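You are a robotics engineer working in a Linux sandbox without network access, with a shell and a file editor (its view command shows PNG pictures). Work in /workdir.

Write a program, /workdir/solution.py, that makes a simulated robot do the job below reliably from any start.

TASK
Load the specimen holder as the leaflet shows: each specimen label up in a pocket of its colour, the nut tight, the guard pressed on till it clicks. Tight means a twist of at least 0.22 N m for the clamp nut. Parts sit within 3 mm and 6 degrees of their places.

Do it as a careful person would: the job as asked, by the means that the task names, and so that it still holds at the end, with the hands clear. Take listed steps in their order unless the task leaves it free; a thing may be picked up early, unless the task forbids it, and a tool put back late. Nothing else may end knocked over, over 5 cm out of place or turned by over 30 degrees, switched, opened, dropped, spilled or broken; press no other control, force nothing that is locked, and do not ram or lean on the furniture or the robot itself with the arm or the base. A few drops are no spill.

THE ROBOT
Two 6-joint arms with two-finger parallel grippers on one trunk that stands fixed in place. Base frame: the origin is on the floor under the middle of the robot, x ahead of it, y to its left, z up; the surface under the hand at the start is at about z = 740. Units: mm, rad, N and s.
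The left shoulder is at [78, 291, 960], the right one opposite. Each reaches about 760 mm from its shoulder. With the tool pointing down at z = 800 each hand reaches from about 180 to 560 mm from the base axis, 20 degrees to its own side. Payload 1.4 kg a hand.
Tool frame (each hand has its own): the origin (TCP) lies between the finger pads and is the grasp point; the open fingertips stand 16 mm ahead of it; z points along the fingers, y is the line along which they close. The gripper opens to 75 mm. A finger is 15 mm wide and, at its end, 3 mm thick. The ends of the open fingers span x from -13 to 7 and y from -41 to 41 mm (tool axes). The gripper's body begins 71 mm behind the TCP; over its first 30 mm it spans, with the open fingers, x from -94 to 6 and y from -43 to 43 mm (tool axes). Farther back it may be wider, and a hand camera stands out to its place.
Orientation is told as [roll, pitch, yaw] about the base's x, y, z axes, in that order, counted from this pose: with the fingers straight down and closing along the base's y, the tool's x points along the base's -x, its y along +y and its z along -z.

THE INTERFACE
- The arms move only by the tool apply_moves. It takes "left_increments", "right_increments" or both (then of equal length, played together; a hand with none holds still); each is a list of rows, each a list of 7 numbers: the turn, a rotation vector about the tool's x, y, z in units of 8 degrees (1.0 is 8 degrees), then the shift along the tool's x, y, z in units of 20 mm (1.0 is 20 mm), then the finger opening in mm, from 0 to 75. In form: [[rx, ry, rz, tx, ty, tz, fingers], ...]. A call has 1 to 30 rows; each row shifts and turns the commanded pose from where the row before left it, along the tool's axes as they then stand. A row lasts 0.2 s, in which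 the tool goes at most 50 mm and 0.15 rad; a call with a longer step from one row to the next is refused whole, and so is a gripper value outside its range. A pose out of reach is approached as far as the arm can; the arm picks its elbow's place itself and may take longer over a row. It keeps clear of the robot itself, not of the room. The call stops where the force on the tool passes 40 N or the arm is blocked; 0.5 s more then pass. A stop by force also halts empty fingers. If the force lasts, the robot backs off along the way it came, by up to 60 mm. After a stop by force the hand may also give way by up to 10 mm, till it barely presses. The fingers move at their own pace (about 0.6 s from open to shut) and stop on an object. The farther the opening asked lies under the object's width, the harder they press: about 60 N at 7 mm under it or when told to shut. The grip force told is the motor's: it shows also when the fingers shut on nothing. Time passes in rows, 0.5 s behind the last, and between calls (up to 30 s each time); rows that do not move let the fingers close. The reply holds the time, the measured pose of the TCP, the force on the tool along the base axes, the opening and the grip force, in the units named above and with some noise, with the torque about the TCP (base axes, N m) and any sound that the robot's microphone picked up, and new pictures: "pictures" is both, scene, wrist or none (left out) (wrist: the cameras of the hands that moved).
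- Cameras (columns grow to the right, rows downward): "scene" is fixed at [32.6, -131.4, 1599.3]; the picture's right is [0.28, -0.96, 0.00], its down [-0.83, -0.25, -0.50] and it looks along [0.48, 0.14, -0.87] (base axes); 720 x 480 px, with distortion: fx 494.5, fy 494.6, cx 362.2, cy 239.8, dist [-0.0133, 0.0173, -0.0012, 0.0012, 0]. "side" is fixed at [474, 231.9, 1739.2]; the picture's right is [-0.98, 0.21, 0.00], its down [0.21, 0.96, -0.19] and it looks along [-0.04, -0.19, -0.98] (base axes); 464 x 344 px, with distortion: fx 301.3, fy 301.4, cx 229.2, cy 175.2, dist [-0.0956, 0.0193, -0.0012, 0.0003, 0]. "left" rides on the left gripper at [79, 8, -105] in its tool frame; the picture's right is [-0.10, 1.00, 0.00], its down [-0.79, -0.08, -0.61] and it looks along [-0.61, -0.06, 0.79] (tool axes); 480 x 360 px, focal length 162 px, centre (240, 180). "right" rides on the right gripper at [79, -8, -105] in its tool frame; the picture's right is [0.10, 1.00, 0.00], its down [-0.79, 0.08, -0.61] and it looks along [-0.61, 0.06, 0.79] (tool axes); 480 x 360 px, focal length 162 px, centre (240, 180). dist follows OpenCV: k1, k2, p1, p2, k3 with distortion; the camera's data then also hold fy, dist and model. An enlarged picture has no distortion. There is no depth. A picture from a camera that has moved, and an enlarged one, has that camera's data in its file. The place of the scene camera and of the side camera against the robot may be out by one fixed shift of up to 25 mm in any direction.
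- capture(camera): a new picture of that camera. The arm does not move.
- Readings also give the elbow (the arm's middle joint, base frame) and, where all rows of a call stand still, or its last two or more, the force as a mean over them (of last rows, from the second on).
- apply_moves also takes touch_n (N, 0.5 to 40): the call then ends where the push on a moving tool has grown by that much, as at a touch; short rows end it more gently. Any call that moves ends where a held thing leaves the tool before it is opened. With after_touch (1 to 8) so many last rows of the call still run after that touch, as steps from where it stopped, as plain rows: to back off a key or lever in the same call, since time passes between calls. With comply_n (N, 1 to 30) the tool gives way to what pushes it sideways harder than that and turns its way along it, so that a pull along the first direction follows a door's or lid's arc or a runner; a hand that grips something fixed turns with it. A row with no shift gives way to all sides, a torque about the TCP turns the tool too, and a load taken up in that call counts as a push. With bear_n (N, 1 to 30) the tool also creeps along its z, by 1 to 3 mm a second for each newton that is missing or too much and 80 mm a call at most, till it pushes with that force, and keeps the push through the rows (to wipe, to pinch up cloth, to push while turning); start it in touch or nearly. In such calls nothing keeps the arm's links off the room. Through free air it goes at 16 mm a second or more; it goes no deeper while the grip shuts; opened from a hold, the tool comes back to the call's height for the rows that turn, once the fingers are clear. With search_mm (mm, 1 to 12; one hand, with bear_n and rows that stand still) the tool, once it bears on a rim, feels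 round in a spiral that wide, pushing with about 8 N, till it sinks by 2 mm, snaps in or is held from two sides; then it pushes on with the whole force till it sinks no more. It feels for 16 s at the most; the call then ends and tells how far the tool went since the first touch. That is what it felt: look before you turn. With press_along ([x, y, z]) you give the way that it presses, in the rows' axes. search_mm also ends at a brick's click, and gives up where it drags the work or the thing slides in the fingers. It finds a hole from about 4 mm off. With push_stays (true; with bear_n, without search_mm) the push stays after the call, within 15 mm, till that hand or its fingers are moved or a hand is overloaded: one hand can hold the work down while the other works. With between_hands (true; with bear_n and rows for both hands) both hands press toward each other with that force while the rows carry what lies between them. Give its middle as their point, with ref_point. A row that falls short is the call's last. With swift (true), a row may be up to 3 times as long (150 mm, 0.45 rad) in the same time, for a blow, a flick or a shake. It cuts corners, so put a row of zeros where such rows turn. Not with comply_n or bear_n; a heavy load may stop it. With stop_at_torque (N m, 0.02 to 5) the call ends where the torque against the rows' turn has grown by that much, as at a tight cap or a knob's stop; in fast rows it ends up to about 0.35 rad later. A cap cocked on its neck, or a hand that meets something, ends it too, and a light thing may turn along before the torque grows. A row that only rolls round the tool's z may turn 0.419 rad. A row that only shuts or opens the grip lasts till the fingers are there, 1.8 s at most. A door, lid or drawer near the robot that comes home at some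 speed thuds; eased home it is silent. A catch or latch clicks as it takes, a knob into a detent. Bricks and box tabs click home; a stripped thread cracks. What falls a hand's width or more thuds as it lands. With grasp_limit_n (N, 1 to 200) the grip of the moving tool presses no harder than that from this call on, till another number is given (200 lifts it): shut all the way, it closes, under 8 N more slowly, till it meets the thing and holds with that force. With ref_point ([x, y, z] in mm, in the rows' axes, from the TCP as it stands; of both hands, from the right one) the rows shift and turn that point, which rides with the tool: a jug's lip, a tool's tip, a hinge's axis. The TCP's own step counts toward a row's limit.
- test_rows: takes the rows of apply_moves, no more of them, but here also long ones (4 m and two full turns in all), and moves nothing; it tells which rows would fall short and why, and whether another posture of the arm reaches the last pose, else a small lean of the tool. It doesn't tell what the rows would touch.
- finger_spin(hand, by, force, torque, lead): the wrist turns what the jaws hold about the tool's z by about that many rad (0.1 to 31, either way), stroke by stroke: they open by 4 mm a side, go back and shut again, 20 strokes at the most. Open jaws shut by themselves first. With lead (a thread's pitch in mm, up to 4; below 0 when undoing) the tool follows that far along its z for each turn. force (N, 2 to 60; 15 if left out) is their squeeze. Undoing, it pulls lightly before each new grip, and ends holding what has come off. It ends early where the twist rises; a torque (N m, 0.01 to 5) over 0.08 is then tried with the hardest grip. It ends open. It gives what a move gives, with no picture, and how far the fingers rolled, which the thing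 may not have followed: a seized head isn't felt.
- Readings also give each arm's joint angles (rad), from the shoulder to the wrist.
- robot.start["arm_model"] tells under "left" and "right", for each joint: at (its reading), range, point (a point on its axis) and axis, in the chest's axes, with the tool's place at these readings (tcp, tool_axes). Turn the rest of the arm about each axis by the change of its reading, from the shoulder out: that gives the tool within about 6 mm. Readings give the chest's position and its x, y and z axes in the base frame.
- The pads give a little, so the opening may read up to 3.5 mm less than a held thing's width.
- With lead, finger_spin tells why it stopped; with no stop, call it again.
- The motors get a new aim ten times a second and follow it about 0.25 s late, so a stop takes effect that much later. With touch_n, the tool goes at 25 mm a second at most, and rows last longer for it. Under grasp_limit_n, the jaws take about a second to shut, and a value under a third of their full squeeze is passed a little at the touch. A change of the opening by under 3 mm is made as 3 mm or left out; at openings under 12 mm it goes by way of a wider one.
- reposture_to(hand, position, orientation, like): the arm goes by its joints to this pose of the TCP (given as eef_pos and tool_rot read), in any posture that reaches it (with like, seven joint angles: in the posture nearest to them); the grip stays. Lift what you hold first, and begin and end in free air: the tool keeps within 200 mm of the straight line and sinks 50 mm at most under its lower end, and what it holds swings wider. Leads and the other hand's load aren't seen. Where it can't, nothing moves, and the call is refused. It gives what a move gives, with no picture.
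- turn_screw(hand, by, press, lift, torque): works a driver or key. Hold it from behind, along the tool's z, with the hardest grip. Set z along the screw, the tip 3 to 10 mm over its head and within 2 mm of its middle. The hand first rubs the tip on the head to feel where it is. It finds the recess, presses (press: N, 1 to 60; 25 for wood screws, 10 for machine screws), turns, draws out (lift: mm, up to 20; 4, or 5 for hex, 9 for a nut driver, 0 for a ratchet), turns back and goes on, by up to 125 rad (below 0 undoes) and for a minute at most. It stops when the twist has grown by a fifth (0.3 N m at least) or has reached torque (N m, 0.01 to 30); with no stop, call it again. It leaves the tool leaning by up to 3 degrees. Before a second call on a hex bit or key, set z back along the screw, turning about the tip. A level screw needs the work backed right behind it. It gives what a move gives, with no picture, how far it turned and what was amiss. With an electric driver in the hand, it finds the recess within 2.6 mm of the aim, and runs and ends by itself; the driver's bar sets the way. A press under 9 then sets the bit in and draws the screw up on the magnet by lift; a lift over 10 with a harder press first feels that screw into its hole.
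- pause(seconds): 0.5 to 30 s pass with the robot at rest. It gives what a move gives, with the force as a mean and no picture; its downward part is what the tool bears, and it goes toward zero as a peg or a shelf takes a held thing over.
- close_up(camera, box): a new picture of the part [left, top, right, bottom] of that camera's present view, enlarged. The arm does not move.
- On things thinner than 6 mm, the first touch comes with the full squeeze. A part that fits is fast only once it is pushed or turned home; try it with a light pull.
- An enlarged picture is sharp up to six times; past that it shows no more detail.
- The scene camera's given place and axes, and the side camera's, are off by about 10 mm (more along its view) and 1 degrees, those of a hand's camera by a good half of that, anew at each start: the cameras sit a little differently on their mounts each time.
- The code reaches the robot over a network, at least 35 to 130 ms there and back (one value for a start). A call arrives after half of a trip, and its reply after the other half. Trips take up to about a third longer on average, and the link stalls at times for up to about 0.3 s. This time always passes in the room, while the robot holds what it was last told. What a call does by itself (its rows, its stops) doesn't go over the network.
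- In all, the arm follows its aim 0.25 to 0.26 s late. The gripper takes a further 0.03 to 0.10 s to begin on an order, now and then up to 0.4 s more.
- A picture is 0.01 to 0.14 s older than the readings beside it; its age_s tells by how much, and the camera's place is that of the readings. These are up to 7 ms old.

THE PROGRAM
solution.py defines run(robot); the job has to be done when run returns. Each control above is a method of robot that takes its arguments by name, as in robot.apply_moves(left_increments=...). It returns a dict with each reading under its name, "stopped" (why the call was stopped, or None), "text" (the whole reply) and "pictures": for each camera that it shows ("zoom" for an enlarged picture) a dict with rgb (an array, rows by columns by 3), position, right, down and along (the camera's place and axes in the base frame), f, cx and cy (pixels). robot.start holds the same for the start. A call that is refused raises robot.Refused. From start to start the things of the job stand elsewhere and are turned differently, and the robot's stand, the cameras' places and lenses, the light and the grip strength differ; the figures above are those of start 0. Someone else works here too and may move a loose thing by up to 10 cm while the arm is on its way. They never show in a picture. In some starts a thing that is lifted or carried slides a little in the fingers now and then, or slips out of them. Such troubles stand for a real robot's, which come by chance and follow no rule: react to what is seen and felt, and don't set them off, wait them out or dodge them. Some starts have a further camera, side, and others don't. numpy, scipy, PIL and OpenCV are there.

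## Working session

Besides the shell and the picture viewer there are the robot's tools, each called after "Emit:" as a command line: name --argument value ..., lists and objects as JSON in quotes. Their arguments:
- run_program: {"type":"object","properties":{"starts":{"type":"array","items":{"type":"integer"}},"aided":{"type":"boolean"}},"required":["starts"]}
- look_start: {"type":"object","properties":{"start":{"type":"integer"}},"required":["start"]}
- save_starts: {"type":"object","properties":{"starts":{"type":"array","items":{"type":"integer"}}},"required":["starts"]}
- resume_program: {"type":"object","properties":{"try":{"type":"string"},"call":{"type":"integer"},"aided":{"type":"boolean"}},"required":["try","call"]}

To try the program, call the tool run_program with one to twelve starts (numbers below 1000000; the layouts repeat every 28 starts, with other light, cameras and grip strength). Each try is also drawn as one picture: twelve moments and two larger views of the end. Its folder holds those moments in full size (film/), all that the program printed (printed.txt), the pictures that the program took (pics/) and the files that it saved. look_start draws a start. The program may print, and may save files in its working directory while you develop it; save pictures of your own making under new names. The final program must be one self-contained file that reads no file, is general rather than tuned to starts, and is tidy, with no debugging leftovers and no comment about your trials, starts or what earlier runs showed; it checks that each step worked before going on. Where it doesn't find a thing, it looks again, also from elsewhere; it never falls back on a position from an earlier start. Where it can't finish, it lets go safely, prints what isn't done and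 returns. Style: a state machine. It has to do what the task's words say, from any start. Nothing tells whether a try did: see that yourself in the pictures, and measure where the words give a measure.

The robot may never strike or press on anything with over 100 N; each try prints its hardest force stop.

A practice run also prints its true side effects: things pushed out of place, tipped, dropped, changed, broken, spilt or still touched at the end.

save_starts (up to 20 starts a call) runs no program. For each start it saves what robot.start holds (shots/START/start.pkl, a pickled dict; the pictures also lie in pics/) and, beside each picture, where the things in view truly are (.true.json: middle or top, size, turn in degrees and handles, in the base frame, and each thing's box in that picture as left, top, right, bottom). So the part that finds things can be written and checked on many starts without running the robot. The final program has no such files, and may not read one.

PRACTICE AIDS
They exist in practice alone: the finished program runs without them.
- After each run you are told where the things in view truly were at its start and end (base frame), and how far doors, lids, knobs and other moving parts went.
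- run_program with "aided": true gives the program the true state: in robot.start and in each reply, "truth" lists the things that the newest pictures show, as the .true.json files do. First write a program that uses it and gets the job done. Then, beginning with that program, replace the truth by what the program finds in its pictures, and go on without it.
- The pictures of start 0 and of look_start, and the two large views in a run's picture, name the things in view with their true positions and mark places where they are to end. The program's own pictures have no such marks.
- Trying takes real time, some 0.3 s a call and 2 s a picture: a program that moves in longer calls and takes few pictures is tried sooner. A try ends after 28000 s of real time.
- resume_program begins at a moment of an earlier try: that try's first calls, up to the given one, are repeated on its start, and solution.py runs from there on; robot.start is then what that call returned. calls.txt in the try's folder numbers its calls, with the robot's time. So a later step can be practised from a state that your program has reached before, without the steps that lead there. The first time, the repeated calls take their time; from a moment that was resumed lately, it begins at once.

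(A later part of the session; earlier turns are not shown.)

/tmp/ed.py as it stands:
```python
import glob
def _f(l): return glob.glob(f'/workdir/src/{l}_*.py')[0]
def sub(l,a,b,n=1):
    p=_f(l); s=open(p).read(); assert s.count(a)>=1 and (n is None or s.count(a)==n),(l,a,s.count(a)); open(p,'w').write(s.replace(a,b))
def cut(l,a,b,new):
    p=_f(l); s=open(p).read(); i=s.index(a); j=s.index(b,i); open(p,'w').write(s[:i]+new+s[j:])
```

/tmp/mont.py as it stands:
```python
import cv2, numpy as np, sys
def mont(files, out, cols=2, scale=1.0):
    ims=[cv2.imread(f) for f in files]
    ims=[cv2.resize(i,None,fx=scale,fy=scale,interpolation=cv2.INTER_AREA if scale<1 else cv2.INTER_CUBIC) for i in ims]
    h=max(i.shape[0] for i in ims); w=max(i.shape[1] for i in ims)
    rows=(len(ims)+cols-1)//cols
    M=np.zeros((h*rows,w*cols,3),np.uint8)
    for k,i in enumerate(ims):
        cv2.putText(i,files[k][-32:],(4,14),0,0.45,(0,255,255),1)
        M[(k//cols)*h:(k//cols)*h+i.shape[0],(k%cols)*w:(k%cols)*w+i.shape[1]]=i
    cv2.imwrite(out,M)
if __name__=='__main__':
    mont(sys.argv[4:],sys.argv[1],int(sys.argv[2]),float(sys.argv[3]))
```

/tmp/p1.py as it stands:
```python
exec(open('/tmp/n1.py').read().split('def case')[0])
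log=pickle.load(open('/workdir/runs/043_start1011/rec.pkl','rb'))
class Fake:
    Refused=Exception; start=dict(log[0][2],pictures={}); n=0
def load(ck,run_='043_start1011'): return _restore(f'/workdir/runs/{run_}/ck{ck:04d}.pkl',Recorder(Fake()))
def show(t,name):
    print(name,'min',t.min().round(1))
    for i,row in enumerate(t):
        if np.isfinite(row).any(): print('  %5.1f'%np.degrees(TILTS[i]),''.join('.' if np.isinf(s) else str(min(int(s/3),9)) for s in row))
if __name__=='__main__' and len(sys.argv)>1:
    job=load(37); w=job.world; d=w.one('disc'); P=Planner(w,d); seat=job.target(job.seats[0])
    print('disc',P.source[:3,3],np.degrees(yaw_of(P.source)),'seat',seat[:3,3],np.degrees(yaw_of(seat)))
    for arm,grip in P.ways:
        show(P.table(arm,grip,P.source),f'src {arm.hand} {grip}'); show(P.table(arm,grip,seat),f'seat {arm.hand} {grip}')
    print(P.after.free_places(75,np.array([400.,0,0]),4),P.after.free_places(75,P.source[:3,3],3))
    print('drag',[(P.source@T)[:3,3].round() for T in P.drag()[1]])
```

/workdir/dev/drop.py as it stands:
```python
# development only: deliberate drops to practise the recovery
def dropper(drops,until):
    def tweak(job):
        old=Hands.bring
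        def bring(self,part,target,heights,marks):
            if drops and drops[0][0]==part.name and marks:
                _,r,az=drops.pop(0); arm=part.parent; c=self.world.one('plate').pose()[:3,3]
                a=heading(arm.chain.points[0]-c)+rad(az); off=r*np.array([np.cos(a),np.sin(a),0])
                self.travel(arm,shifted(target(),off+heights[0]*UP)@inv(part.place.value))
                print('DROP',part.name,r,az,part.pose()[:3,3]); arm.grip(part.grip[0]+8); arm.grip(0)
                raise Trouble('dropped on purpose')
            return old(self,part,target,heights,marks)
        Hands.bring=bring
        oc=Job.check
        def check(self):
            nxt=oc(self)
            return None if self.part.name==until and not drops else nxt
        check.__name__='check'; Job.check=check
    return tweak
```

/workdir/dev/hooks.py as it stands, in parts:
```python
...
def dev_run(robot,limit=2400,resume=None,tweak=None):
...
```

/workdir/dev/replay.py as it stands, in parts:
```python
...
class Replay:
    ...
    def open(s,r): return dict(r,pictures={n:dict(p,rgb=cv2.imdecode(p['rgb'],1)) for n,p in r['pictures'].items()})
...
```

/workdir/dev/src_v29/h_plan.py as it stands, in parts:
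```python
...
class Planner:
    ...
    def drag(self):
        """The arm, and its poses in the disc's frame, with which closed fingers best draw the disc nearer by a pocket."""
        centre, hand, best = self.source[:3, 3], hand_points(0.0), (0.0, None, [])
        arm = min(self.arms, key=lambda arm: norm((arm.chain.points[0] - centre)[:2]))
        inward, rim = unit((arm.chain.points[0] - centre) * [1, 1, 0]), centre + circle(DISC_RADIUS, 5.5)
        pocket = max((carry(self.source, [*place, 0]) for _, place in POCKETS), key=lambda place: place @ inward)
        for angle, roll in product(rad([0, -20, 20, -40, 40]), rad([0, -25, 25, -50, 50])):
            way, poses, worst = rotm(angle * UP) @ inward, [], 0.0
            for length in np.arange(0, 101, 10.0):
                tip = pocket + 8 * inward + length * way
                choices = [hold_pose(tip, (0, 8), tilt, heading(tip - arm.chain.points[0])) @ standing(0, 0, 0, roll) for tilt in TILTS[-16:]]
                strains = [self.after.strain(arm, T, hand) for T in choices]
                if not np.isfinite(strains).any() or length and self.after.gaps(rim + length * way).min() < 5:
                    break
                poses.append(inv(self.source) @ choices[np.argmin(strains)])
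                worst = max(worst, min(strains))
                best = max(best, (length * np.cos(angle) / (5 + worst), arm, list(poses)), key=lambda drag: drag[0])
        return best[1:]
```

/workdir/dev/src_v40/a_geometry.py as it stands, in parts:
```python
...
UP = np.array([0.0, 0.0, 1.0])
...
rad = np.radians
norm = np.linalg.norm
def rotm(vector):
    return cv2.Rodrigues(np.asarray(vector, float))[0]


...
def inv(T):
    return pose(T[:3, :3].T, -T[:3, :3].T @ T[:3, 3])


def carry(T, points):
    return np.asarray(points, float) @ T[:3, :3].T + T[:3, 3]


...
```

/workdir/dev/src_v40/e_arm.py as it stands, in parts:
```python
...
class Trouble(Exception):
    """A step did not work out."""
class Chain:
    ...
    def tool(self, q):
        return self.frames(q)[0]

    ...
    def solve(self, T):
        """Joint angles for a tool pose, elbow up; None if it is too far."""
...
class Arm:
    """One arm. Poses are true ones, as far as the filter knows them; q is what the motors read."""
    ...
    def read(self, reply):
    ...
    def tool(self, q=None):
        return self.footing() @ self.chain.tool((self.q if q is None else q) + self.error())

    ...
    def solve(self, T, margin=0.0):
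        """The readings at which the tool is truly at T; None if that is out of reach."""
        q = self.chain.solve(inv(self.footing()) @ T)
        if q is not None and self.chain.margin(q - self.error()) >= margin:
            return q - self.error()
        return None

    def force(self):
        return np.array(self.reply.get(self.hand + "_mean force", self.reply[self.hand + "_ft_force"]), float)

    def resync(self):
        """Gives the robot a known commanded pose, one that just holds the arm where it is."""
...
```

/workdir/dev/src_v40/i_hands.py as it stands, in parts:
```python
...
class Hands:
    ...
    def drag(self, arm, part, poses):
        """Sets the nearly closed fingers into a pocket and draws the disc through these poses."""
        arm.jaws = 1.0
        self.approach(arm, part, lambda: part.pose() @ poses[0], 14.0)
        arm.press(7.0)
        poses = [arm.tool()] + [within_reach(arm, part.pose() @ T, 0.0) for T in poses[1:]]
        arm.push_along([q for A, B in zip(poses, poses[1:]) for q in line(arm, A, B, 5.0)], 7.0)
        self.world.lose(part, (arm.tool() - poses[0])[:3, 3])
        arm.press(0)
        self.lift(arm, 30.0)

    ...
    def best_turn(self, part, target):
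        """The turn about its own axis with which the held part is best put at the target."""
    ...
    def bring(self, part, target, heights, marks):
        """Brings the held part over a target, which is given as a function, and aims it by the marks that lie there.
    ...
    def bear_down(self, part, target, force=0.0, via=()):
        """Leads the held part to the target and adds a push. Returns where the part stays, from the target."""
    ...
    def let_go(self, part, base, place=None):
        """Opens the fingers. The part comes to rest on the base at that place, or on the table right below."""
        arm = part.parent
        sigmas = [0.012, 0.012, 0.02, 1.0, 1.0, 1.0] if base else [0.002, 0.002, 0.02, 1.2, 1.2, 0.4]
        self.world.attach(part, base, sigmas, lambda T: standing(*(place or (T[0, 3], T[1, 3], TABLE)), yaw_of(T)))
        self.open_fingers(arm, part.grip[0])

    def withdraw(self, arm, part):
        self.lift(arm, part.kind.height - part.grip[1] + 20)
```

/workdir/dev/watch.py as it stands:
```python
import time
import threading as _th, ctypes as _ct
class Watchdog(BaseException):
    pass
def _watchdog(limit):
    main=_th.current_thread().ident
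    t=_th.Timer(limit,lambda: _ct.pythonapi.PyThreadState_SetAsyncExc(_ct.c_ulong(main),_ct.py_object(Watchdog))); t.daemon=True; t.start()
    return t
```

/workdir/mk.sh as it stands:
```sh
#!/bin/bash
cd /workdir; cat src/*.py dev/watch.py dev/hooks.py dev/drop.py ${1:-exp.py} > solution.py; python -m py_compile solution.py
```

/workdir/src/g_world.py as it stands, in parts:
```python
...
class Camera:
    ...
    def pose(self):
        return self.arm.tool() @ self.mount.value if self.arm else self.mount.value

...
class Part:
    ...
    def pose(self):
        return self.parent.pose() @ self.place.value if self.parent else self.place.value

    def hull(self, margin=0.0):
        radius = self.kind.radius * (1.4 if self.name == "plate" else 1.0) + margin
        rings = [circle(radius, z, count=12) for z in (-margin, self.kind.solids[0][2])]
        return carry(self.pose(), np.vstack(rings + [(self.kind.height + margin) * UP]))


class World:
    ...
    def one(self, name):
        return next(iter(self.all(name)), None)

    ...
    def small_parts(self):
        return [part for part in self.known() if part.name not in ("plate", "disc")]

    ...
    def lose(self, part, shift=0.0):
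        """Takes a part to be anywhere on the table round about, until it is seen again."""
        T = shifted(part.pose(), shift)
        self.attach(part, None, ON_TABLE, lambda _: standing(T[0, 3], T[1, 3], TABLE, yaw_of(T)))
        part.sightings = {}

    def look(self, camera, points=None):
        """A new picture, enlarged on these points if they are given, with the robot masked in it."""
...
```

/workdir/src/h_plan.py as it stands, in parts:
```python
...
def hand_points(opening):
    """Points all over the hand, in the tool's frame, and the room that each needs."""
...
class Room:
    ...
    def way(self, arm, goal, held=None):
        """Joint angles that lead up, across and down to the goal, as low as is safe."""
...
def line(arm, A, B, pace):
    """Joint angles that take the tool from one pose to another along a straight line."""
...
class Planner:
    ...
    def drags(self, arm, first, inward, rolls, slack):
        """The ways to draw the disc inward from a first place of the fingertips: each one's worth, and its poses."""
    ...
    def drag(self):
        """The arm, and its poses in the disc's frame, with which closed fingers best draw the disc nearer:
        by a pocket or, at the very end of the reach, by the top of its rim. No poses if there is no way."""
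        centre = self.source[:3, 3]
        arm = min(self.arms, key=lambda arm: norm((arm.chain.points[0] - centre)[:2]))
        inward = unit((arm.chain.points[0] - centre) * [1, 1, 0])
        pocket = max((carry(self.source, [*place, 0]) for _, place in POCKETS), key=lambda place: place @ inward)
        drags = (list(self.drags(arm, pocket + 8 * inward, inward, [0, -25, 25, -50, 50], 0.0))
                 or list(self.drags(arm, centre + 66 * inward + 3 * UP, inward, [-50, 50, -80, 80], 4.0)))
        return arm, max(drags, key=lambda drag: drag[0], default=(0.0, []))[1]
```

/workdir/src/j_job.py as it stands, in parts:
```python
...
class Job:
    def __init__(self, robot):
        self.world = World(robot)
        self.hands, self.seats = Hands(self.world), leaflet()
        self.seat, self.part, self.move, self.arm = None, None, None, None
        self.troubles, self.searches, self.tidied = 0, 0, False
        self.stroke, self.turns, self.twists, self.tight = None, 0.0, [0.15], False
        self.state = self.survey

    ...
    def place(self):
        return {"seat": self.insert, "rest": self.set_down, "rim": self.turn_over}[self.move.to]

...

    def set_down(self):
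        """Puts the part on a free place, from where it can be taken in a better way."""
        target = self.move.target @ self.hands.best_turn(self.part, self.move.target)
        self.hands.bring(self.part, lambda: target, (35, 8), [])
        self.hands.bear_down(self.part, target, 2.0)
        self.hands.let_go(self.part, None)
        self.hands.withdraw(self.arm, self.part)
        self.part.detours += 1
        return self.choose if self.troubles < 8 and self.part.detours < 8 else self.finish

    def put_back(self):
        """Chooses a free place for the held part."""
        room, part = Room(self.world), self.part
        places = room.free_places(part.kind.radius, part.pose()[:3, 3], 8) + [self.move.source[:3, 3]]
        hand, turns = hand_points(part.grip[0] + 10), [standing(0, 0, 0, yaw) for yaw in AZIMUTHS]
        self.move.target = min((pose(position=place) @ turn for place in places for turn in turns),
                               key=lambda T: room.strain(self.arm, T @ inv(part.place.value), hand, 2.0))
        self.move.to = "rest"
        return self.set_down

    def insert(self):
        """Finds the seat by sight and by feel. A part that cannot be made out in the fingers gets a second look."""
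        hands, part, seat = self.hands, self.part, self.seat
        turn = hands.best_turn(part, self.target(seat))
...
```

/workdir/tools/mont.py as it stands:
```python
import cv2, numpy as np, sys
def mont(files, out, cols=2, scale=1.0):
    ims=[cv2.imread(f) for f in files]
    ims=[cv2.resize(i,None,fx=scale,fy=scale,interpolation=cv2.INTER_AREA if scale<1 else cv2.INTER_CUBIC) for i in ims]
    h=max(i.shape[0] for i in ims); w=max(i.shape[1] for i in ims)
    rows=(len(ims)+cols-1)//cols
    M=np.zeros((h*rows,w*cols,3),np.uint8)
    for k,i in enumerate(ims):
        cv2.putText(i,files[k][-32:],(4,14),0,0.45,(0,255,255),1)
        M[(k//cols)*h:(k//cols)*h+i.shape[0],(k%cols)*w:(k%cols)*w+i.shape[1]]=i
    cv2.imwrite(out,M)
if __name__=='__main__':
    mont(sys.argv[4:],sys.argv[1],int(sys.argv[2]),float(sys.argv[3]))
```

View /tmp/m1.png

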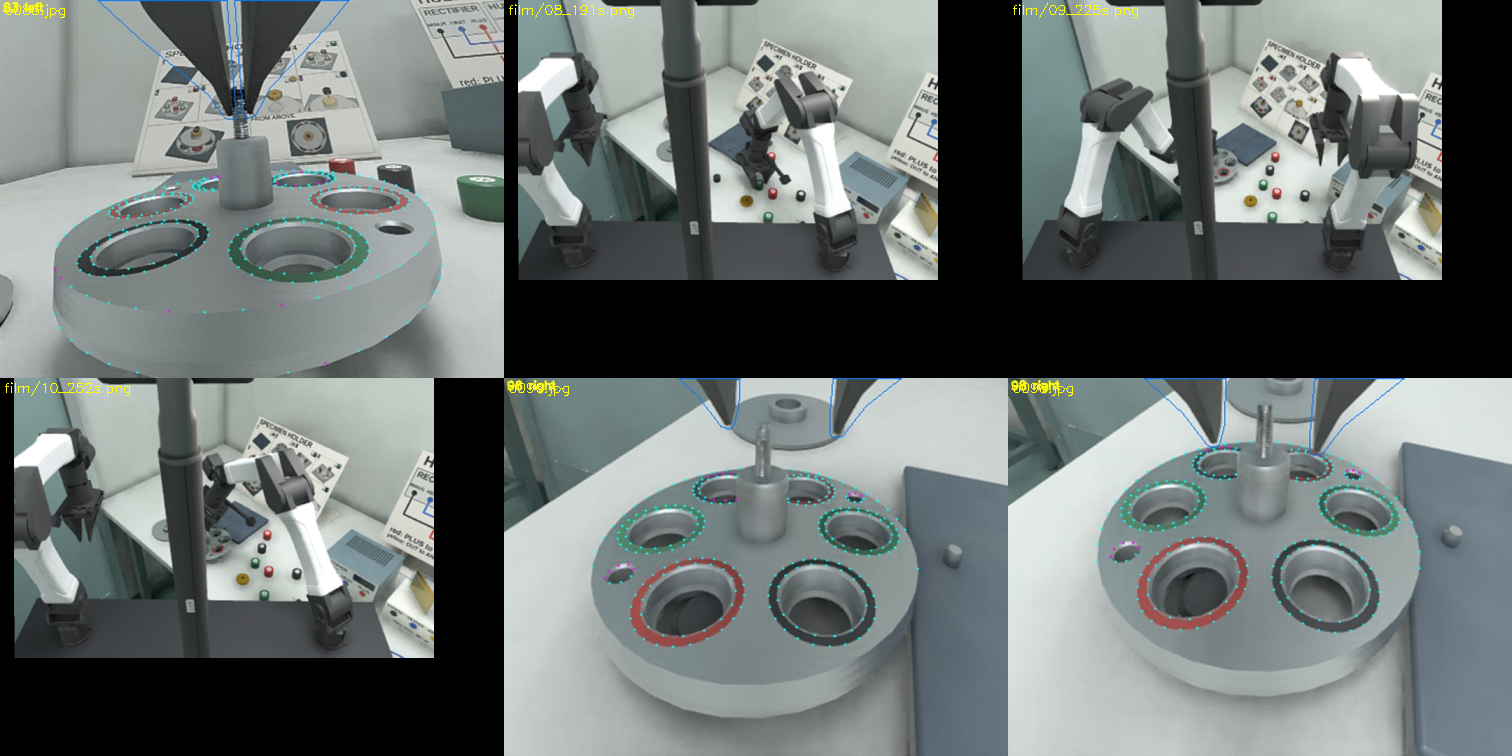

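```bash
cd /workdir/runs/045_start1011 && cat > /tmp/p2.py <<'EOF'
import pickle,numpy as np
log=pickle.load(open('rec.pkl','rb'))
for n in range(34,78):
    r=log[n][2]; print(n,log[n][0][:5],r.get('t'),r.get('right_eef_pos'),r.get('right_opening'),[(t['name'][:6],t['centre']) for t in r.get('truth',[]) if 'guard' in t['name'] or 'nut' in t['name']] if r.get('pictures') else '')
EOF
python /tmp/p2.py; cd /workdir; sed -n 187,335p src/g_world.py
```

```text
34 apply 97.1 [243.9, -297.9, 994.2] 74.9 
35 captu None None None [('clamp ', [425.0, 23.0, 747.0]), ('thread', [363.0, -48.0, 750.0])]
36 captu None None None [('clamp ', [425.0, 23.0, 747.0]), ('thread', [363.0, -48.0, 750.0])]
37 apply 116.9 [426.0, 25.2, 815.7] 58.9 
38 close None None None [('clamp ', [425.0, 23.0, 747.0]), ('thread', [363.0, -48.0, 750.0])]
39 apply 119.4 [419.1, 29.8, 782.1] 58.9 
40 close None None None [('clamp ', [425.0, 23.0, 747.0]), ('thread', [363.0, -48.0, 750.0])]
41 apply 121.9 [418.4, 30.8, 762.5] 58.9 
42 apply 123.0 [418.2, 30.8, 762.3] 39.7 
43 apply 127.7 [327.3, -105.9, 795.6] 39.7 
44 close None None None [('clamp ', [331.0, -108.0, 782.0]), ('thread', [363.0, -48.0, 750.0])]
45 apply 129.9 [328.6, -102.3, 769.5] 39.7 
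46 apply 132.0 [325.5, -103.2, 766.3] 39.7 
47 apply 134.1 [326.9, -102.4, 768.9] 39.7 
48 apply 136.1 [326.9, -102.3, 769.2] 39.7 
49 apply 138.1 [327.2, -101.9, 770.7] 39.7 
50 apply 140.7 [324.9, -103.1, 761.0] 39.7 
51 apply 141.8 [325.5, -103.1, 761.7] 39.7 
52 apply 142.8 [325.7, -103.3, 761.7] 54.7 
53 repos 143.6 [325.7, -103.3, 761.7] 54.7 
54 apply 145.8 [326.0, -103.2, 792.7] 54.7 
55 apply 162.7 [440.2, -46.0, 831.1] 47.7 
56 close None None None [('clamp ', [331.0, -107.0, 747.0]), ('thread', [428.0, -15.0, 750.0])]
57 apply 165.3 [441.7, -43.9, 788.4] 47.7 
58 close None None None [('clamp ', [331.0, -107.0, 747.0]), ('thread', [428.0, -15.0, 750.0])]
59 apply 167.9 [442.3, -43.5, 774.9] 47.4 
60 apply 169.9 [440.1, -45.5, 767.2] 47.7 
61 apply 172.0 [440.6, -45.2, 769.1] 47.7 
62 apply 173.5 [440.8, -45.3, 769.3] 28.5 
63 apply 176.8 [388.1, -149.0, 801.8] 28.5 
64 close None None None [('clamp ', [331.0, -107.0, 747.0]), ('thread', [427.0, -11.0, 750.0])]
65 apply 179.1 [388.3, -148.9, 775.4] 28.5 
66 apply 181.1 [388.1, -149.5, 773.4] 28.5 
67 apply 183.2 [387.7, -150.5, 773.9] 28.5 
68 apply 185.2 [389.4, -149.7, 777.4] 28.5 
69 apply 187.8 [392.3, -148.3, 766.4] 28.5 
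70 apply 188.8 [392.1, -147.5, 767.1] 28.5 
71 apply 189.9 [392.2, -147.6, 767.2] 43.5 
72 repos 190.7 [392.0, -147.1, 767.3] 43.5 
73 apply 192.9 [392.1, -148.4, 799.6] 43.5 
74 apply 200.9 [243.8, -296.1, 999.4] 43.5 
75 apply 206.9 [244.5, -295.9, 999.8] 43.5 
76 pause 208.5 [244.6, -296.0, 1000.0] 43.5 
77 close None None None [('clamp ', [331.0, -107.0, 747.0]), ('thread', [427.0, -11.0, 750.0])]

    def outline_of(self, part, kind):
        """The part's shape as one of this kind, less what the parts around it hide."""
        back = inv(part.pose())
        others = [(carry(back, other.pose()[:3, 3]), other.kind.solids) for other in self.known() if other is not part]

        def shape(o):
            kind.shape(o)
            if part.name == "plate" and part.sure:
                pins_shape(o, part.pin_yaw)
            for centre, solids in others:
                for radius, low, high in solids if norm(centre) < 220 else ():
                    o.solid(radius, centre[2] + low, centre[2] + high, centre[:2])
        return shape

    def guesses(self, part, loose):
        """Steps by which a part may be off, each with the doubt that is left, the likeliest first:
        it may have been nudged, have swung in the fingers, or have fallen onto something."""
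        nudge = NUDGE if loose and loose.parent else SLID
        yield np.eye(4), 0.1 * nudge
        if loose:
            yield np.eye(4), nudge
        if part.held:
            for angle in (-0.18, 0.18, -0.36, 0.36):
                yield inv(part.place.value) @ turned(part.place.value, [0, angle, 0], GRASP_POINT), nudge
        elif loose is part and part.name != "plate":
            yield np.eye(4), SLID * [1, 1, 4, 2.5, 2.5, 1]
            for lean, rise in product([np.zeros(3), *circle(0.25, 0.0, count=4)], (8, 22)):
                yield pose(rotm(lean), rise * UP), FALLEN

    def fit_from(self, view, part, kind, T, doubt):
        spread = view.f[0] / norm(T[:3, 3]) * np.sqrt(np.linalg.eigvalsh(doubt[3:, 3:])[-1])
        fit = Fit(view, self.outline_of(part, kind), T).slide(2.5 * spread + 2)
        if part.name == "nut":
            T = T @ standing(0, 0, 0, yaw_of(inv(T) @ fit.spin(rad(np.arange(-9, 12, 3.75))).T))
        return fit.refine(doubt, (22, 13)[:int(spread > 25)] + (min(0.5 * spread, 10) + 3, 4, 3), T)

    def fit_either_way(self, view, part, T, doubt):
        """The fit, and the kind that gave it: a loose nut that fits badly may lie the other way up."""
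        fit = self.fit_from(view, part, part.kind, T, doubt)
        if part.name == "nut" and part.parent is None and fit.support < 0.85:
            kind = KINDS["nut"] if part.kind is UPTURNED_NUT else UPTURNED_NUT
            other = self.fit_from(view, part, kind, T, doubt)
            if other.support > max(fit.support + 0.15, 0.78):
                return other, kind
        return fit, part.kind

    def is_twin(self, view, part, fit):
        """Whether the fit lies on another part of the same kind."""
        twins = [inv(view.T) @ other.pose() for other in self.all(part.name) if other is not part]
        return any(norm(cross(unit(fit.T[:3, 3]), T[:3, 3])) < 15 for T in twins)

    def measure(self, view, part, loose=None):
        """Fits a part where it should be and tells whether it was found. It may also be some way off
        if a loose part is named, itself or one under it, which then is taken to have moved."""
        camera = view.camera
        expected, doubt = self.belief.doubt(lambda: inv(camera.pose()) @ part.pose(), camera.unknowns + part.unknowns)
        if expected[2, 3] < 40 or len(Fit(view, self.outline_of(part, part.kind), expected).lay_out()[0]) < 10:
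            return False
        choices = []
        for k, (step, extra) in enumerate(self.guesses(part, loose)):
            fit, kind = self.fit_either_way(view, part, expected @ step, 1.5 * doubt + np.diag(extra) ** 2)
            if fit.support > 0.65 and fit.support * fit.count > 14:
                if self.take_part(view, part, fit, trial=True) < (30 if loose else 12):
                    choices.append((fit.support + 0.1 * (k == 0), fit, kind, 0.0))
                elif loose and fit.support > 0.78 and not self.is_twin(view, part, fit):
                    if k < 2 or looks_right(part.name, fit):
                        choices.append((fit.support, fit, kind, np.hypot(extra if k else 10 * extra, twist(step))))
            if choices and (k or fit.support > 0.85):
                break
        if choices:
            _, fit, part.kind, surprise = max(choices, key=lambda choice: choice[0])
            self.belief.loosen((loose or part).place, surprise)
            self.take_part(view, part, fit)
            self.note(view, part, fit)
        return bool(choices)

    def note(self, view, part, fit):
        part.sightings[tuple(np.rint(view.told[:3, 3] / 70))] = fit.support
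        if part.name == "plate" and not any(other.name == "disc" and other.parent for other in self.parts):
            self.count_pins(view, part)

    def count_pins(self, view, plate):
        """Votes for the two sides of the plate that show a bright dot with dark all round it."""
        T, level = inv(view.T) @ plate.pose(), view.maps[..., LUM].copy()
        for k in range(4):
            centre = PIN_OFFSET * rotm([0, 0, k * np.pi / 2])[:2, 0]
            dot, ring = (view.image(carry(T, circle(radius, PIN_TOP - 1, centre, 12))) for radius in (1.5, 11.0))
            if view.shows(dot).all():
                contrast = sample(level, dot[None]).max() - np.percentile(sample(level, ring[None]), 80)
                plate.pin_votes[k % 2] += max(0.0, contrast - 0.05)

    def search(self, view):
        """Looks a picture over for parts that stand on the table, and matches them with the known ones."""
        for part in self.known():
            if part.held or part.parent and self.one("plate"):
                view.cover(carry(inv(view.T), part.hull(3.0)), view.hidden, 2.0)
        for _ in range(2):
            doubt = self.belief.doubt(view.camera.pose, view.camera.unknowns)[1]
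            tilt, before = np.sqrt(np.linalg.eigvalsh(doubt[:3, :3])[-1]) + 0.003, view.T
            found, waiting = spot(view, tilt), [part for part in self.parts if part.parent is None]
            if tilt < 0.03:
                break
            self.match(view, [sighting for sighting in found if sighting[0] != "guard"], list(waiting))
            if norm(rotv(before[:3, :3].T @ view.T[:3, :3])) < 0.02:
                break
        for name, fit in self.match(view, found, waiting):
            x, y = view.at_height(view.image(fit.T[:3, 3]), TABLE)[:2]
            if all(norm(other.pose()[:2, 3] - (x, y)) > other.kind.radius + 5 for other in self.known()
                   if other.sure or other.kind.radius > KINDS[name].radius):
                part = Part(name, self.belief.add(standing(x, y, TABLE, yaw_of(view.T @ fit.T)), ON_TABLE))
                self.parts.append(part)
                self.take_part(view, part, fit)
                self.note(view, part, fit)
        for plate, part in product(self.all("plate"), self.parts):
            inside = np.abs((inv(plate.pose()) @ part.pose())[:2, 3]).max() < PLATE_HALF + 10
            if part.parent is None and part.grip and (inside or not part.sightings):
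                self.search_holder(self.masked(view), part)

    def search_holder(self, view, part):
        """Looks for a part that has left the fingers on top of the plate and of what stands on that."""
        to_plate = inv(self.one("plate").pose()) @ view.T
        fits = [fit for height in (16, 30, 45, 60) for _, fit in spot(view, 0.1, TABLE + height, [part.name])
                if np.abs((to_plate @ fit.T)[:2, 3]).max() < PLATE_HALF + 30 and not self.is_twin(view, part, fit)]
        if fits:
            fit = max(fits, key=lambda fit: fit.support)
            self.attach(part, None, FALLEN, lambda _: view.T @ fit.T)
            self.take_part(view, part, fit)
            self.note(view, part, fit)

    def match(self, view, found, parts):
        """Takes in the sightings that agree with known parts, the surest first, and returns the others."""
        found = list(found)
        for _ in range(len(found)):
            cost = np.array([[min(self.take_part(view, part, fit, trial=True), 40) if part.name == name else 40
                              for part in parts] for name, fit in found]).reshape(len(found), len(parts))
            pairs = [(i, j) for i, j in zip(*linear_sum_assignment(cost)) if cost[i, j] < 40]
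            if not pairs:
                break
            ambiguity = [15 * part.kind.number - part.kind.radius / 5 for part in parts]
            i, j = min(pairs, key=lambda pair: cost[pair] + ambiguity[pair[1]])
            part, fit = parts.pop(j), found.pop(i)[1]
            self.take_part(view, part, fit)
            self.note(view, part, fit)
        return found
```

```bash
cd /workdir && cat > /tmp/p4.py <<'EOF'
exec(open('/tmp/p1.py').read().split("if __name__")[0])
log=pickle.load(open('/workdir/runs/045_start1011/rec.pkl','rb'))
job=load(54,'045_start1011'); w=job.world; arm=w.arms['right']; T=arm.chain.tool(arm.aim); g=w.one('guard').pose()[:3,3]; print(g, arm.tool()[:3,3],T[:3,3])
E=arm.tool()@inv(arm.chain.tool(arm.q))
for row in log[55][1]['right_increments']:
    T=T@pose(rotm(np.array(row[:3])*rad(8)),np.array(row[3:6])*20); P=carry(E@T,hand_points(row[6])[0])
    gap=np.maximum(norm(P[:,:2]-g[:2],axis=1)-12,P[:,2]-761); print((E@T)[:3,3],'gap to guard %.0f'%gap.min(),'lowest %.0f'%P[:,2].min())
print(log[55][2]['text'][:600])
EOF
python /tmp/p4.py
```

```text
[370.3 -51.9 740. ] [ 335.4 -112.3  791.2] [332.  -98.3 806. ]
[ 341.4 -106.9  804.2] gap to guard 36 lowest 787
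[ 341.4 -106.9  804.2] gap to guard 36 lowest 787
[ 351.4 -107.2  792.4] gap to guard 27 lowest 775
[363.6 -97.  796.3] gap to guard 20 lowest 779
[377.5 -88.9 800.1] gap to guard 22 lowest 783
[391.5 -80.9 803.9] gap to guard 26 lowest 787
[405.4 -72.8 807.7] gap to guard 30 lowest 791
[419.3 -64.8 811.5] gap to guard 34 lowest 794
[433.2 -56.8 815.2] gap to guard 37 lowest 798
[447.1 -48.8 819. ] gap to guard 47 lowest 802
[447.1 -48.8 819. ] gap to guard 47 lowest 802
[447.1 -48.8 819. ] gap to guard 47 lowest 802
[447.1 -48.8 819. ] gap to guard 47 lowest 802
[447.1 -48.8 819. ] gap to guard 47 lowest 802
t: 162.7
left_eef_pos: [238.2, 300.5, 1000.8]
left_tool_rot: [0.005, 0.091, -0.009]
left_ft_force: [1.8, 0.0, 0.1]
left_mean force: [1.02, -0.56, 0.32]
left_wrist_torque: [0.07, -0.04, 0.05]
left_opening: 0.0
left_grip_force: 35.7
left_joint angles: [0.003, -0.105, 0.0, 1.862, 1.477, 1.576, -0.005]
left_elbow: [51.9, 299.9, 1223.0]
right_eef_pos: [440.2, -46.0, 831.1]
right_tool_rot: [-0.012, -0.204, 0.647]
right_ft_force: [-8.2, -4.2, -0.7]
right_mean force: [-7.34, -4.12, -0.31]
right_wrist_torque: [-0.02, -0.11, -0.05]
right_opening: 47.7
right_grip_force: 0.0
right_joint angles: [0.595, 0.
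```

```bash
cd /workdir && cat > /tmp/e3.py <<'EOF'
exec(open('/tmp/ed.py').read())
cut('j','    def set_down(self):','    def put_back(self):','''    def set_down(self):
        """Puts the part on a free place. If something has come to lie there, it goes back to where it was."""
        part, move = self.part, self.move
        target = move.target @ self.hands.best_turn(part, move.target)
        self.hands.bring(part, lambda: target, (35, 8), [])
        if self.hands.bear_down(part, target, 2.0)[2] > 5.0 and not self.outdated:
            move.target, self.outdated = move.source, True
            raise Trouble(f"something lies where the {part.name} was to be put")
        self.hands.let_go(part, None)
        self.hands.withdraw(self.arm, part)
        part.detours += 1
        if self.troubles >= 8 or part.detours >= 8:
            return self.finish
        return self.look_anew if self.outdated else self.choose

    def look_anew(self):
        for part in self.world.small_parts():
            if part.parent is None:
                self.world.lose(part)
        self.outdated = False
        return self.search

''')
sub('j','self.troubles, self.searches, self.tidied = 0, 0, False','self.troubles, self.searches, self.tidied, self.outdated = 0, 0, False, False')
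EOF
python /tmp/e3.py; cat > exp2.py <<'EOF'
def run(robot):
    def tweak(job):
        job.outdated=False; w=job.world; job.tidied=True
        for arm in w.arms.values():
            arm.read(robot.pause(seconds=0.5)); arm.resync()
        w.arms['left'].jaws=1.0
        w.lose(w.one('disc')); job.state=job.search
        old=Hands.drag; n=[0]
        def drag(self,arm,part,poses):
            print('PICK poses',[(part.pose()@T)[:3,3].round() for T in poses],'tip in disc',carry(poses[0],[0,0,16]),'q',arm.solve(part.pose()@poses[0],-1).round(2).tolist())
            old(self,arm,part,poses)
        Hands.drag=drag
        oa=Arm.press
        def press(self,f):
            d=w.parts[[p.name for p in w.parts].index('disc')]; B=inv(d.pose())
            print('  before press',f,'tip',carry(B@self.tool(),[0,0,16]),self.q.round(2).tolist()); oa(self,f); print('  after tip',carry(B@self.tool(),[0,0,16]),self.q.round(2).tolist())
            if f: w.look(w.cameras['left'],d.hull(5))
        Arm.press=press
        op=Arm.push_along
        def push(self,path,force,**k):
            d=w.one('disc'); B=inv(d.pose())
            for piece in np.array_split(path,4):
                r=op(self,piece,force,**k); print('  pushed tip',carry(B@self.tool(),[0,0,16]),'wanted',carry(B@self.tool(piece[-1]),[0,0,16]),'F',self.force(),r); w.look(w.cameras['left'],d.hull(5)); print('   truth',[t['centre'] for t in w.robot.truth if 'disc' in t['name']])
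            raise Watchdog()
        Arm.push_along=push
    dev_run(robot,limit=600,resume='/workdir/runs/045_start1011/ck0013.pkl',tweak=tweak)
EOF
./mk.sh exp2.py
```

```text
(no output)
```

Emit:
resume_program --try "042_start1011" --call 21 --aided true

```text
start 1011: the program ran to its end; ended at 117 s after 25 calls; force stops 0; side effects: none; picture: runs/046_start1011/film.png
truly, at the start (base frame, mm): loading plate middle [607.0, -92.0, 753.0], turned 47.0 degrees; holder disc middle [792.0, 133.0, 774.0], turned -44.0 degrees; black specimen middle [351.0, -278.0, 752.0], turned -8.0 degrees; green specimen middle [444.0, -49.0, 752.0], turned -1.0 degrees; red specimen middle [530.0, -199.0, 752.0], turned -120.0 degrees; black specimen middle [463.0, -175.0, 752.0], turned -171.0 degrees; green specimen middle [263.0, -169.0, 752.0], turned -179.0 degrees; red specimen middle [359.0, -190.0, 752.0], turned 120.0 degrees; pressure plate middle [573.0, 154.0, 749.0], turned 146.0 degrees; clamp nut middle [425.0, 23.0, 747.0], turned 148.0 degrees; thread guard middle [363.0, -48.0, 750.0], turned 6.0 degrees; black plug middle [241.0, -274.0, 747.0], turned 45.0 degrees; blue plug middle [257.0, -332.0, 747.0], turned 45.0 degrees; red plug middle [182.0, -186.0, 747.0], turned 45.0 degrees; rectifier middle [346.0, -467.0, 791.0], turned -135.0 degrees; hull cell middle [187.0, -598.0, 811.0], turned -135.0 degrees
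truly, at the end (base frame, mm): loading plate middle [607.0, -92.0, 753.0], turned 47.0 degrees; holder disc middle [802.0, 67.0, 774.0], turned -42.0 degrees; black specimen middle [351.0, -278.0, 752.0], turned -8.0 degrees; green specimen middle [444.0, -49.0, 752.0], turned -1.0 degrees; red specimen middle [530.0, -199.0, 752.0], turned -120.0 degrees; black specimen middle [463.0, -175.0, 752.0], turned -171.0 degrees; green specimen middle [263.0, -169.0, 752.0], turned -179.0 degrees; red specimen middle [359.0, -190.0, 752.0], turned 120.0 degrees; pressure plate middle [573.0, 154.0, 749.0], turned 146.0 degrees; clamp nut middle [425.0, 23.0, 747.0], turned 148.0 degrees; thread guard middle [363.0, -48.0, 750.0], turned 6.0 degrees; black plug middle [241.0, -274.0, 747.0], turned 45.0 degrees; blue plug middle [257.0, -332.0, 747.0], turned 45.0 degrees; yellow plug middle [134.0, -308.0, 747.0], turned 45.0 degrees; red plug middle [182.0, -186.0, 747.0], turned 45.0 degrees; rectifier middle [346.0, -467.0, 791.0], turned -135.0 degrees
CRASH ~~~~~~~~^^
  File "solution.py", line 2297, in state
    try: nxt=old(self)
             ~~~^^^^^^
  File "solution.py", line 1964, in drag
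    self.hands.drag(self.arm, self.part, self.move)
    ~~~~~~~~~~~~~~~^^^^^^^^^^^^^^^^^^^^^^^^^^^^^^^^
  File "solution.py", line 2355, in drag
    old(self,arm,part,poses)
    ~~~^^^^^^^^^^^^^^^^^^^^^
  File "solution.py", line 2219, in <lambda>
    old=getattr(cls,name); setattr(cls,name,lambda self,*a,**k: f(old,self,*a,**k))
                                                                ~^^^^^^^^^^^^^^^^^
  File "solution.py", line 2264, in _
    print(f"PICK drag {part.pose()[:2,3]} {arm.hand} {len(poses)} poses tilt {np.degrees(np.arccos(-poses[0][2,2])):.0f}"); old(self,arm,part,poses)
                                                                                                                            ~~~^^^^^^^^^^^^^^^^^^^^^
  File "solution.py", line 1709, in drag
    arm.push_along([q for A, B in zip(poses, poses[1:]) for q in line(arm, A, B, 5.0)], 7.0)
    ~~~~~~~~~~~~~~^^^^^^^^^^^^^^^^^^^^^^^^^^^^^^^^^^^^^^^^^^^^^^^^^^^^^^^^^^^^^^^^^^^^^^^^^^
  File "solution.py", line 2368, in push
    raise Watchdog()
<run_path>.Watchdog



calls 36 t 117 cpu 9
```

```bash
cd /workdir/runs/046_start1011 && grep -v "^PART" log.txt | head -34 | cut -c1-330; python /workdir/tools/mont.py /tmp/m1.png 3 0.7 $(ls o*.jpg | tail -6)
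```

```text
== search [15] t 66
== search [15] t 66
== search [17] t 66
== search [19] t 74
pins [[0.0, 1.92]] missing []
== drag [19] t 74
PICK poses [array([739.,  87., 765.]), array([729.,  90., 765.]), array([720.,  93., 766.]), array([711.,  95., 766.]), array([702.,  98., 767.]), array([693., 101., 767.]), array([683., 104., 767.]), array([674., 107., 768.]), array([665., 110., 768.]), array([656., 113., 768.]), array([646., 116., 768.])] tip in disc [-26.5  5
PICK drag [810.9  64. ] left 11 poses tilt 62
  [22] disc: sup 0.95 n 258 chi 3 moved [3.9 1.4 5.2]
  [24] disc: sup 0.96 n 211 chi 7 moved [ 1.1 -1.6  1. ]
  [25] settle [-4.5 -0.5 -2.7] 0.7deg -> [0.1 0.9 1.8] 0.8deg in 1
  [26] settle [ 0.5  0.8 -1.7] 0.3deg
  before press 7.0 tip [-25.5  55.8  15.5] [0.23, 1.54, 0.63, -0.04, 1.53, 1.36]
  [27] press 7.0: dz -3.5 F [-10.9   2.8   8.5]
  after tip [-27.3  59.1  11.7] [0.23, 1.53, 0.64, -0.02, 1.53, 1.36]
  pushed tip [-40.8  90.6   2.2] wanted [-39.9  82.7  17.1] F [11.9 -3.1 -1.1] None
   truth [[802.0, 67.0, 774.0]]
  pushed tip [-52.  115.3   2.2] wanted [-52.6 107.   16.6] F [12.1 -3.1 -0.8] None
   truth [[802.0, 67.0, 774.0]]
  pushed tip [-60.7 133.9   2. ] wanted [-61.9 126.7  16.2] F [11.8 -3.  -0.3] None
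   truth [[802.0, 67.0, 774.0]]
  pushed tip [-69.7 153.3   1.9] wanted [-71.2 146.3  15.7] F [11.6 -3.1 -0.2] None
   truth [[802.0, 67.0, 774.0]]
CRASH ~~~~~~~~^^
  File "solution.py", line 2297, in state
    try: nxt=old(self)
             ~~~^^^^^^
  File "solution.py", line 1964, in drag
    self.hands.drag(self.arm, self.part, self.move)
    ~~~~~~~~~~~~~~~^^^^^^^^^^^^^^^^^^^^^^^^^^^^^^^^
  File "solution.py", line 2355, in drag
    old(self,arm,part,poses)
    ~~~^^^^^^^^^^^^^^^^^^^^^
  File "solution.py", line 2219, in <lambda>
```

View /tmp/m1.png

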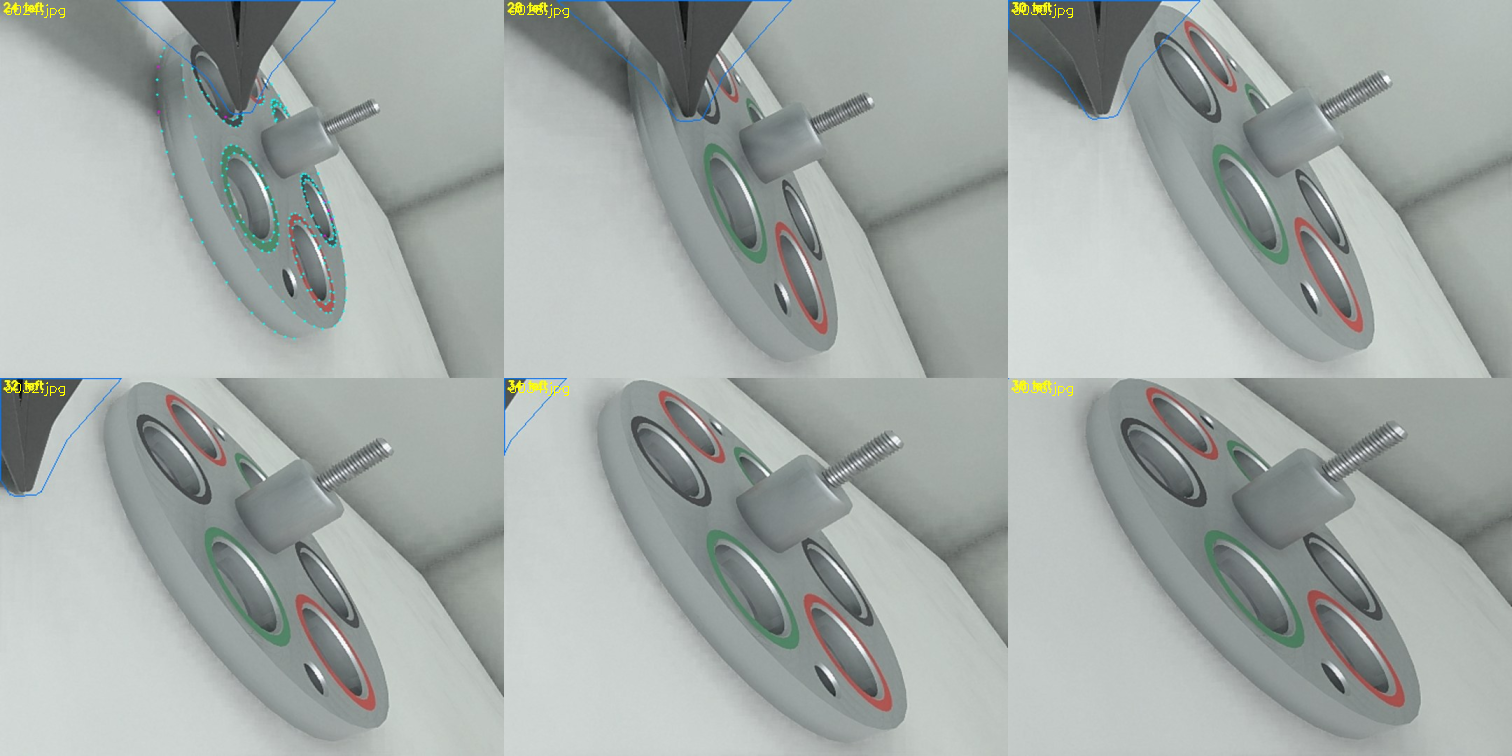

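```bash
cd /workdir && cat > /tmp/e4.py <<'EOF'
exec(open('/tmp/ed.py').read())
cut('h','''        """The arm, and its poses in the disc's frame''','        centre = self.source','''        """The arm, and its poses in the disc's frame, with which closed fingers best draw the disc nearer by a pocket.
        No poses if there is no way. The farther the hand is rolled, the farther it reaches, but the worse it hooks."""
''')
sub('h','self.drags(arm, centre + 66 * inward + 3 * UP, inward, [-50, 50, -80, 80], 4.0)','self.drags(arm, pocket + 10 * inward, inward, [-50, 50, -65, 65, -80, 80], 5.0)')
sub('i','arm.press(7.0)','arm.press(12.0)')
sub('i','line(arm, A, B, 5.0)], 7.0)','line(arm, A, B, 5.0)], 12.0)')
EOF
python /tmp/e4.py; ./mk.sh exp2.py
```

```text
(no output)
```

Emit:
resume_program --try "042_start1011" --call 21 --aided true

```text
start 1011: the program ran to its end; ended at 133 s after 35 calls; force stops 0; side effects: none; picture: runs/047_start1011/film.png
truly, at the start (base frame, mm): loading plate middle [607.0, -92.0, 753.0], turned 47.0 degrees; holder disc middle [792.0, 133.0, 774.0], turned -44.0 degrees; black specimen middle [351.0, -278.0, 752.0], turned -8.0 degrees; green specimen middle [444.0, -49.0, 752.0], turned -1.0 degrees; red specimen middle [530.0, -199.0, 752.0], turned -120.0 degrees; black specimen middle [463.0, -175.0, 752.0], turned -171.0 degrees; green specimen middle [263.0, -169.0, 752.0], turned -179.0 degrees; red specimen middle [359.0, -190.0, 752.0], turned 120.0 degrees; pressure plate middle [573.0, 154.0, 749.0], turned 146.0 degrees; clamp nut middle [425.0, 23.0, 747.0], turned 148.0 degrees; thread guard middle [363.0, -48.0, 750.0], turned 6.0 degrees; black plug middle [241.0, -274.0, 747.0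], turned 45.0 degrees; blue plug middle [257.0, -332.0, 747.0], turned 45.0 degrees; red plug middle [182.0, -186.0, 747.0], turned 45.0 degrees; rectifier middle [346.0, -467.0, 791.0], turned -135.0 degrees; hull cell middle [187.0, -598.0, 811.0], turned -135.0 degrees
truly, at the end (base frame, mm): loading plate middle [607.0, -92.0, 753.0], turned 47.0 degrees; holder disc middle [736.0, 96.0, 774.0], turned -30.0 degrees; black specimen middle [351.0, -278.0, 752.0], turned -8.0 degrees; green specimen middle [444.0, -49.0, 752.0], turned -1.0 degrees; red specimen middle [530.0, -199.0, 752.0], turned -120.0 degrees; black specimen middle [463.0, -175.0, 752.0], turned -171.0 degrees; green specimen middle [263.0, -169.0, 752.0], turned -179.0 degrees; red specimen middle [359.0, -190.0, 752.0], turned 120.0 degrees; pressure plate middle [573.0, 154.0, 749.0], turned 146.0 degrees; clamp nut middle [425.0, 23.0, 747.0], turned 148.0 degrees; thread guard middle [363.0, -48.0, 750.0], turned 6.0 degrees; black plug middle [241.0, -274.0, 747.0], turned 45.0 degrees; blue plug middle [257.0, -332.0, 747.0], turned 45.0 degrees; yellow plug middle [134.0, -308.0, 747.0], turned 45.0 degrees; red plug middle [182.0, -186.0, 747.0], turned 45.0 degrees; rectifier middle [346.0, -467.0, 791.0], turned -135.0 degrees
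CRASH ~~~~~~^^
  File "solution.py", line 2297, in state
    try: nxt=old(self)
             ~~~^^^^^^
  File "solution.py", line 1964, in drag
    self.hands.drag(self.arm, self.part, self.move)
    ~~~~~~~~~~~~~~~^^^^^^^^^^^^^^^^^^^^^^^^^^^^^^^^
  File "solution.py", line 2355, in drag
    old(self,arm,part,poses)
    ~~~^^^^^^^^^^^^^^^^^^^^^
  File "solution.py", line 2219, in <lambda>
    old=getattr(cls,name); setattr(cls,name,lambda self,*a,**k: f(old,self,*a,**k))
                                                                ~^^^^^^^^^^^^^^^^^
  File "solution.py", line 2264, in _
    print(f"PICK drag {part.pose()[:2,3]} {arm.hand} {len(poses)} poses tilt {np.degrees(np.arccos(-poses[0][2,2])):.0f}"); old(self,arm,part,poses)
                                                                                                                            ~~~^^^^^^^^^^^^^^^^^^^^^
  File "solution.py", line 1709, in drag
    arm.push_along([q for A, B in zip(poses, poses[1:]) for q in line(arm, A, B, 5.0)], 12.0)
    ~~~~~~~~~~~~~~^^^^^^^^^^^^^^^^^^^^^^^^^^^^^^^^^^^^^^^^^^^^^^^^^^^^^^^^^^^^^^^^^^^^^^^^^^^
  File "solution.py", line 2368, in push
    raise Watchdog()
<run_path>.Watchdog



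calls 46 t 133 cpu 10
```

```bash
cd /workdir/runs/047_start1011 && grep -v "^PART" log.txt | sed '/^CRASH/,$d' | sed 's/poses \[array.*\] tip/tip/' | cut -c1-230; python /workdir/tools/mont.py /tmp/m1.png 3 0.7 $(ls o*.jpg | tail -6)
```

```text
== search [15] t 66
== search [15] t 66
== search [17] t 66
== search [19] t 74
pins [[0.0, 1.94]] missing []
== drag [19] t 74
PICK tip in disc [-2.3 55.  14.3] q [0.2, 1.62, 0.53, -0.07, 1.51, 1.36]
PICK drag [811.   64.3] left 11 poses tilt 65
  [23] disc: sup 0.95 n 258 chi 5 moved [6.1 0.7 6.1]
  [26] disc: sup 0.95 n 256 chi 28 moved [ 3.9 -1.6  1. ]
  [27] settle [ 8.2 -4.8 16.2] 2.4deg -> [ 1.9 -2.9 -1.7] 1.5deg in 1
  [31] settle [ 3.6 -2.3 25.2] 1.2deg -> [0.2 0.8 0.7] 0.8deg in 3
  before press 12.0 tip [-5.1 62.6 15. ] [0.21, 1.6, 0.56, -0.06, 1.55, 1.37]
  [32] stopped: stopped in row 8 (left hand): the arm was blocked (hand on something outside); the command
  [33] press 12.0: dz 0.0 F [10.6 -2.  -3.4]
  after tip [-4.9 62.2 15. ] [0.21, 1.6, 0.55, -0.06, 1.55, 1.37]
  [35] stopped: stopped in row 24 (left hand): the arm was blocked (hand on something outside); the comman
  pushed tip [-11.   72.4  16. ] wanted [-13.6  75.   14.1] F [ 7.9 -1.5 -2.7] stopped in row 24 (left hand): the arm was blocked (hand on something outside); the commanded pose is now the measured one
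   truth [[795.0, 70.0, 774.0]]
  [38] stopped: stopped in row 22 (left hand): the arm was blocked (hand on something outside); the comman
  pushed tip [-24.8 101.5  15.4] wanted [-28.9 105.5  13.8] F [ 4.8 -1.2 -1.9] stopped in row 22 (left hand): the arm was blocked (hand on something outside); the commanded pose is now the measured one
   truth [[768.0, 83.0, 774.0]]
  [41] stopped: stopped in row 22 (left hand): the arm was blocked (hand on something outside); the comman
  pushed tip [-31.9 117.5  13.9] wanted [-39.7 128.1  13. ] F [ 4.6 -0.6 -1.1] stopped in row 22 (left hand): the arm was blocked (hand on something outside); the commanded pose is now the measured one
   truth [[752.0, 89.0, 774.0]]
  [44] stopped: stopped in row 21 (left hand): the arm was blocked (hand on something outside); the comman
  pushed tip [-39.6 132.1  12.4] wanted [-47.5 145.6  12.3] F [ 2.3 -0.1 -1.6] stopped in row 21 (left hand): the arm was blocked (hand on something outside); the commanded pose is now the measured one
   truth [[736.0, 96.0, 774.0]]
```

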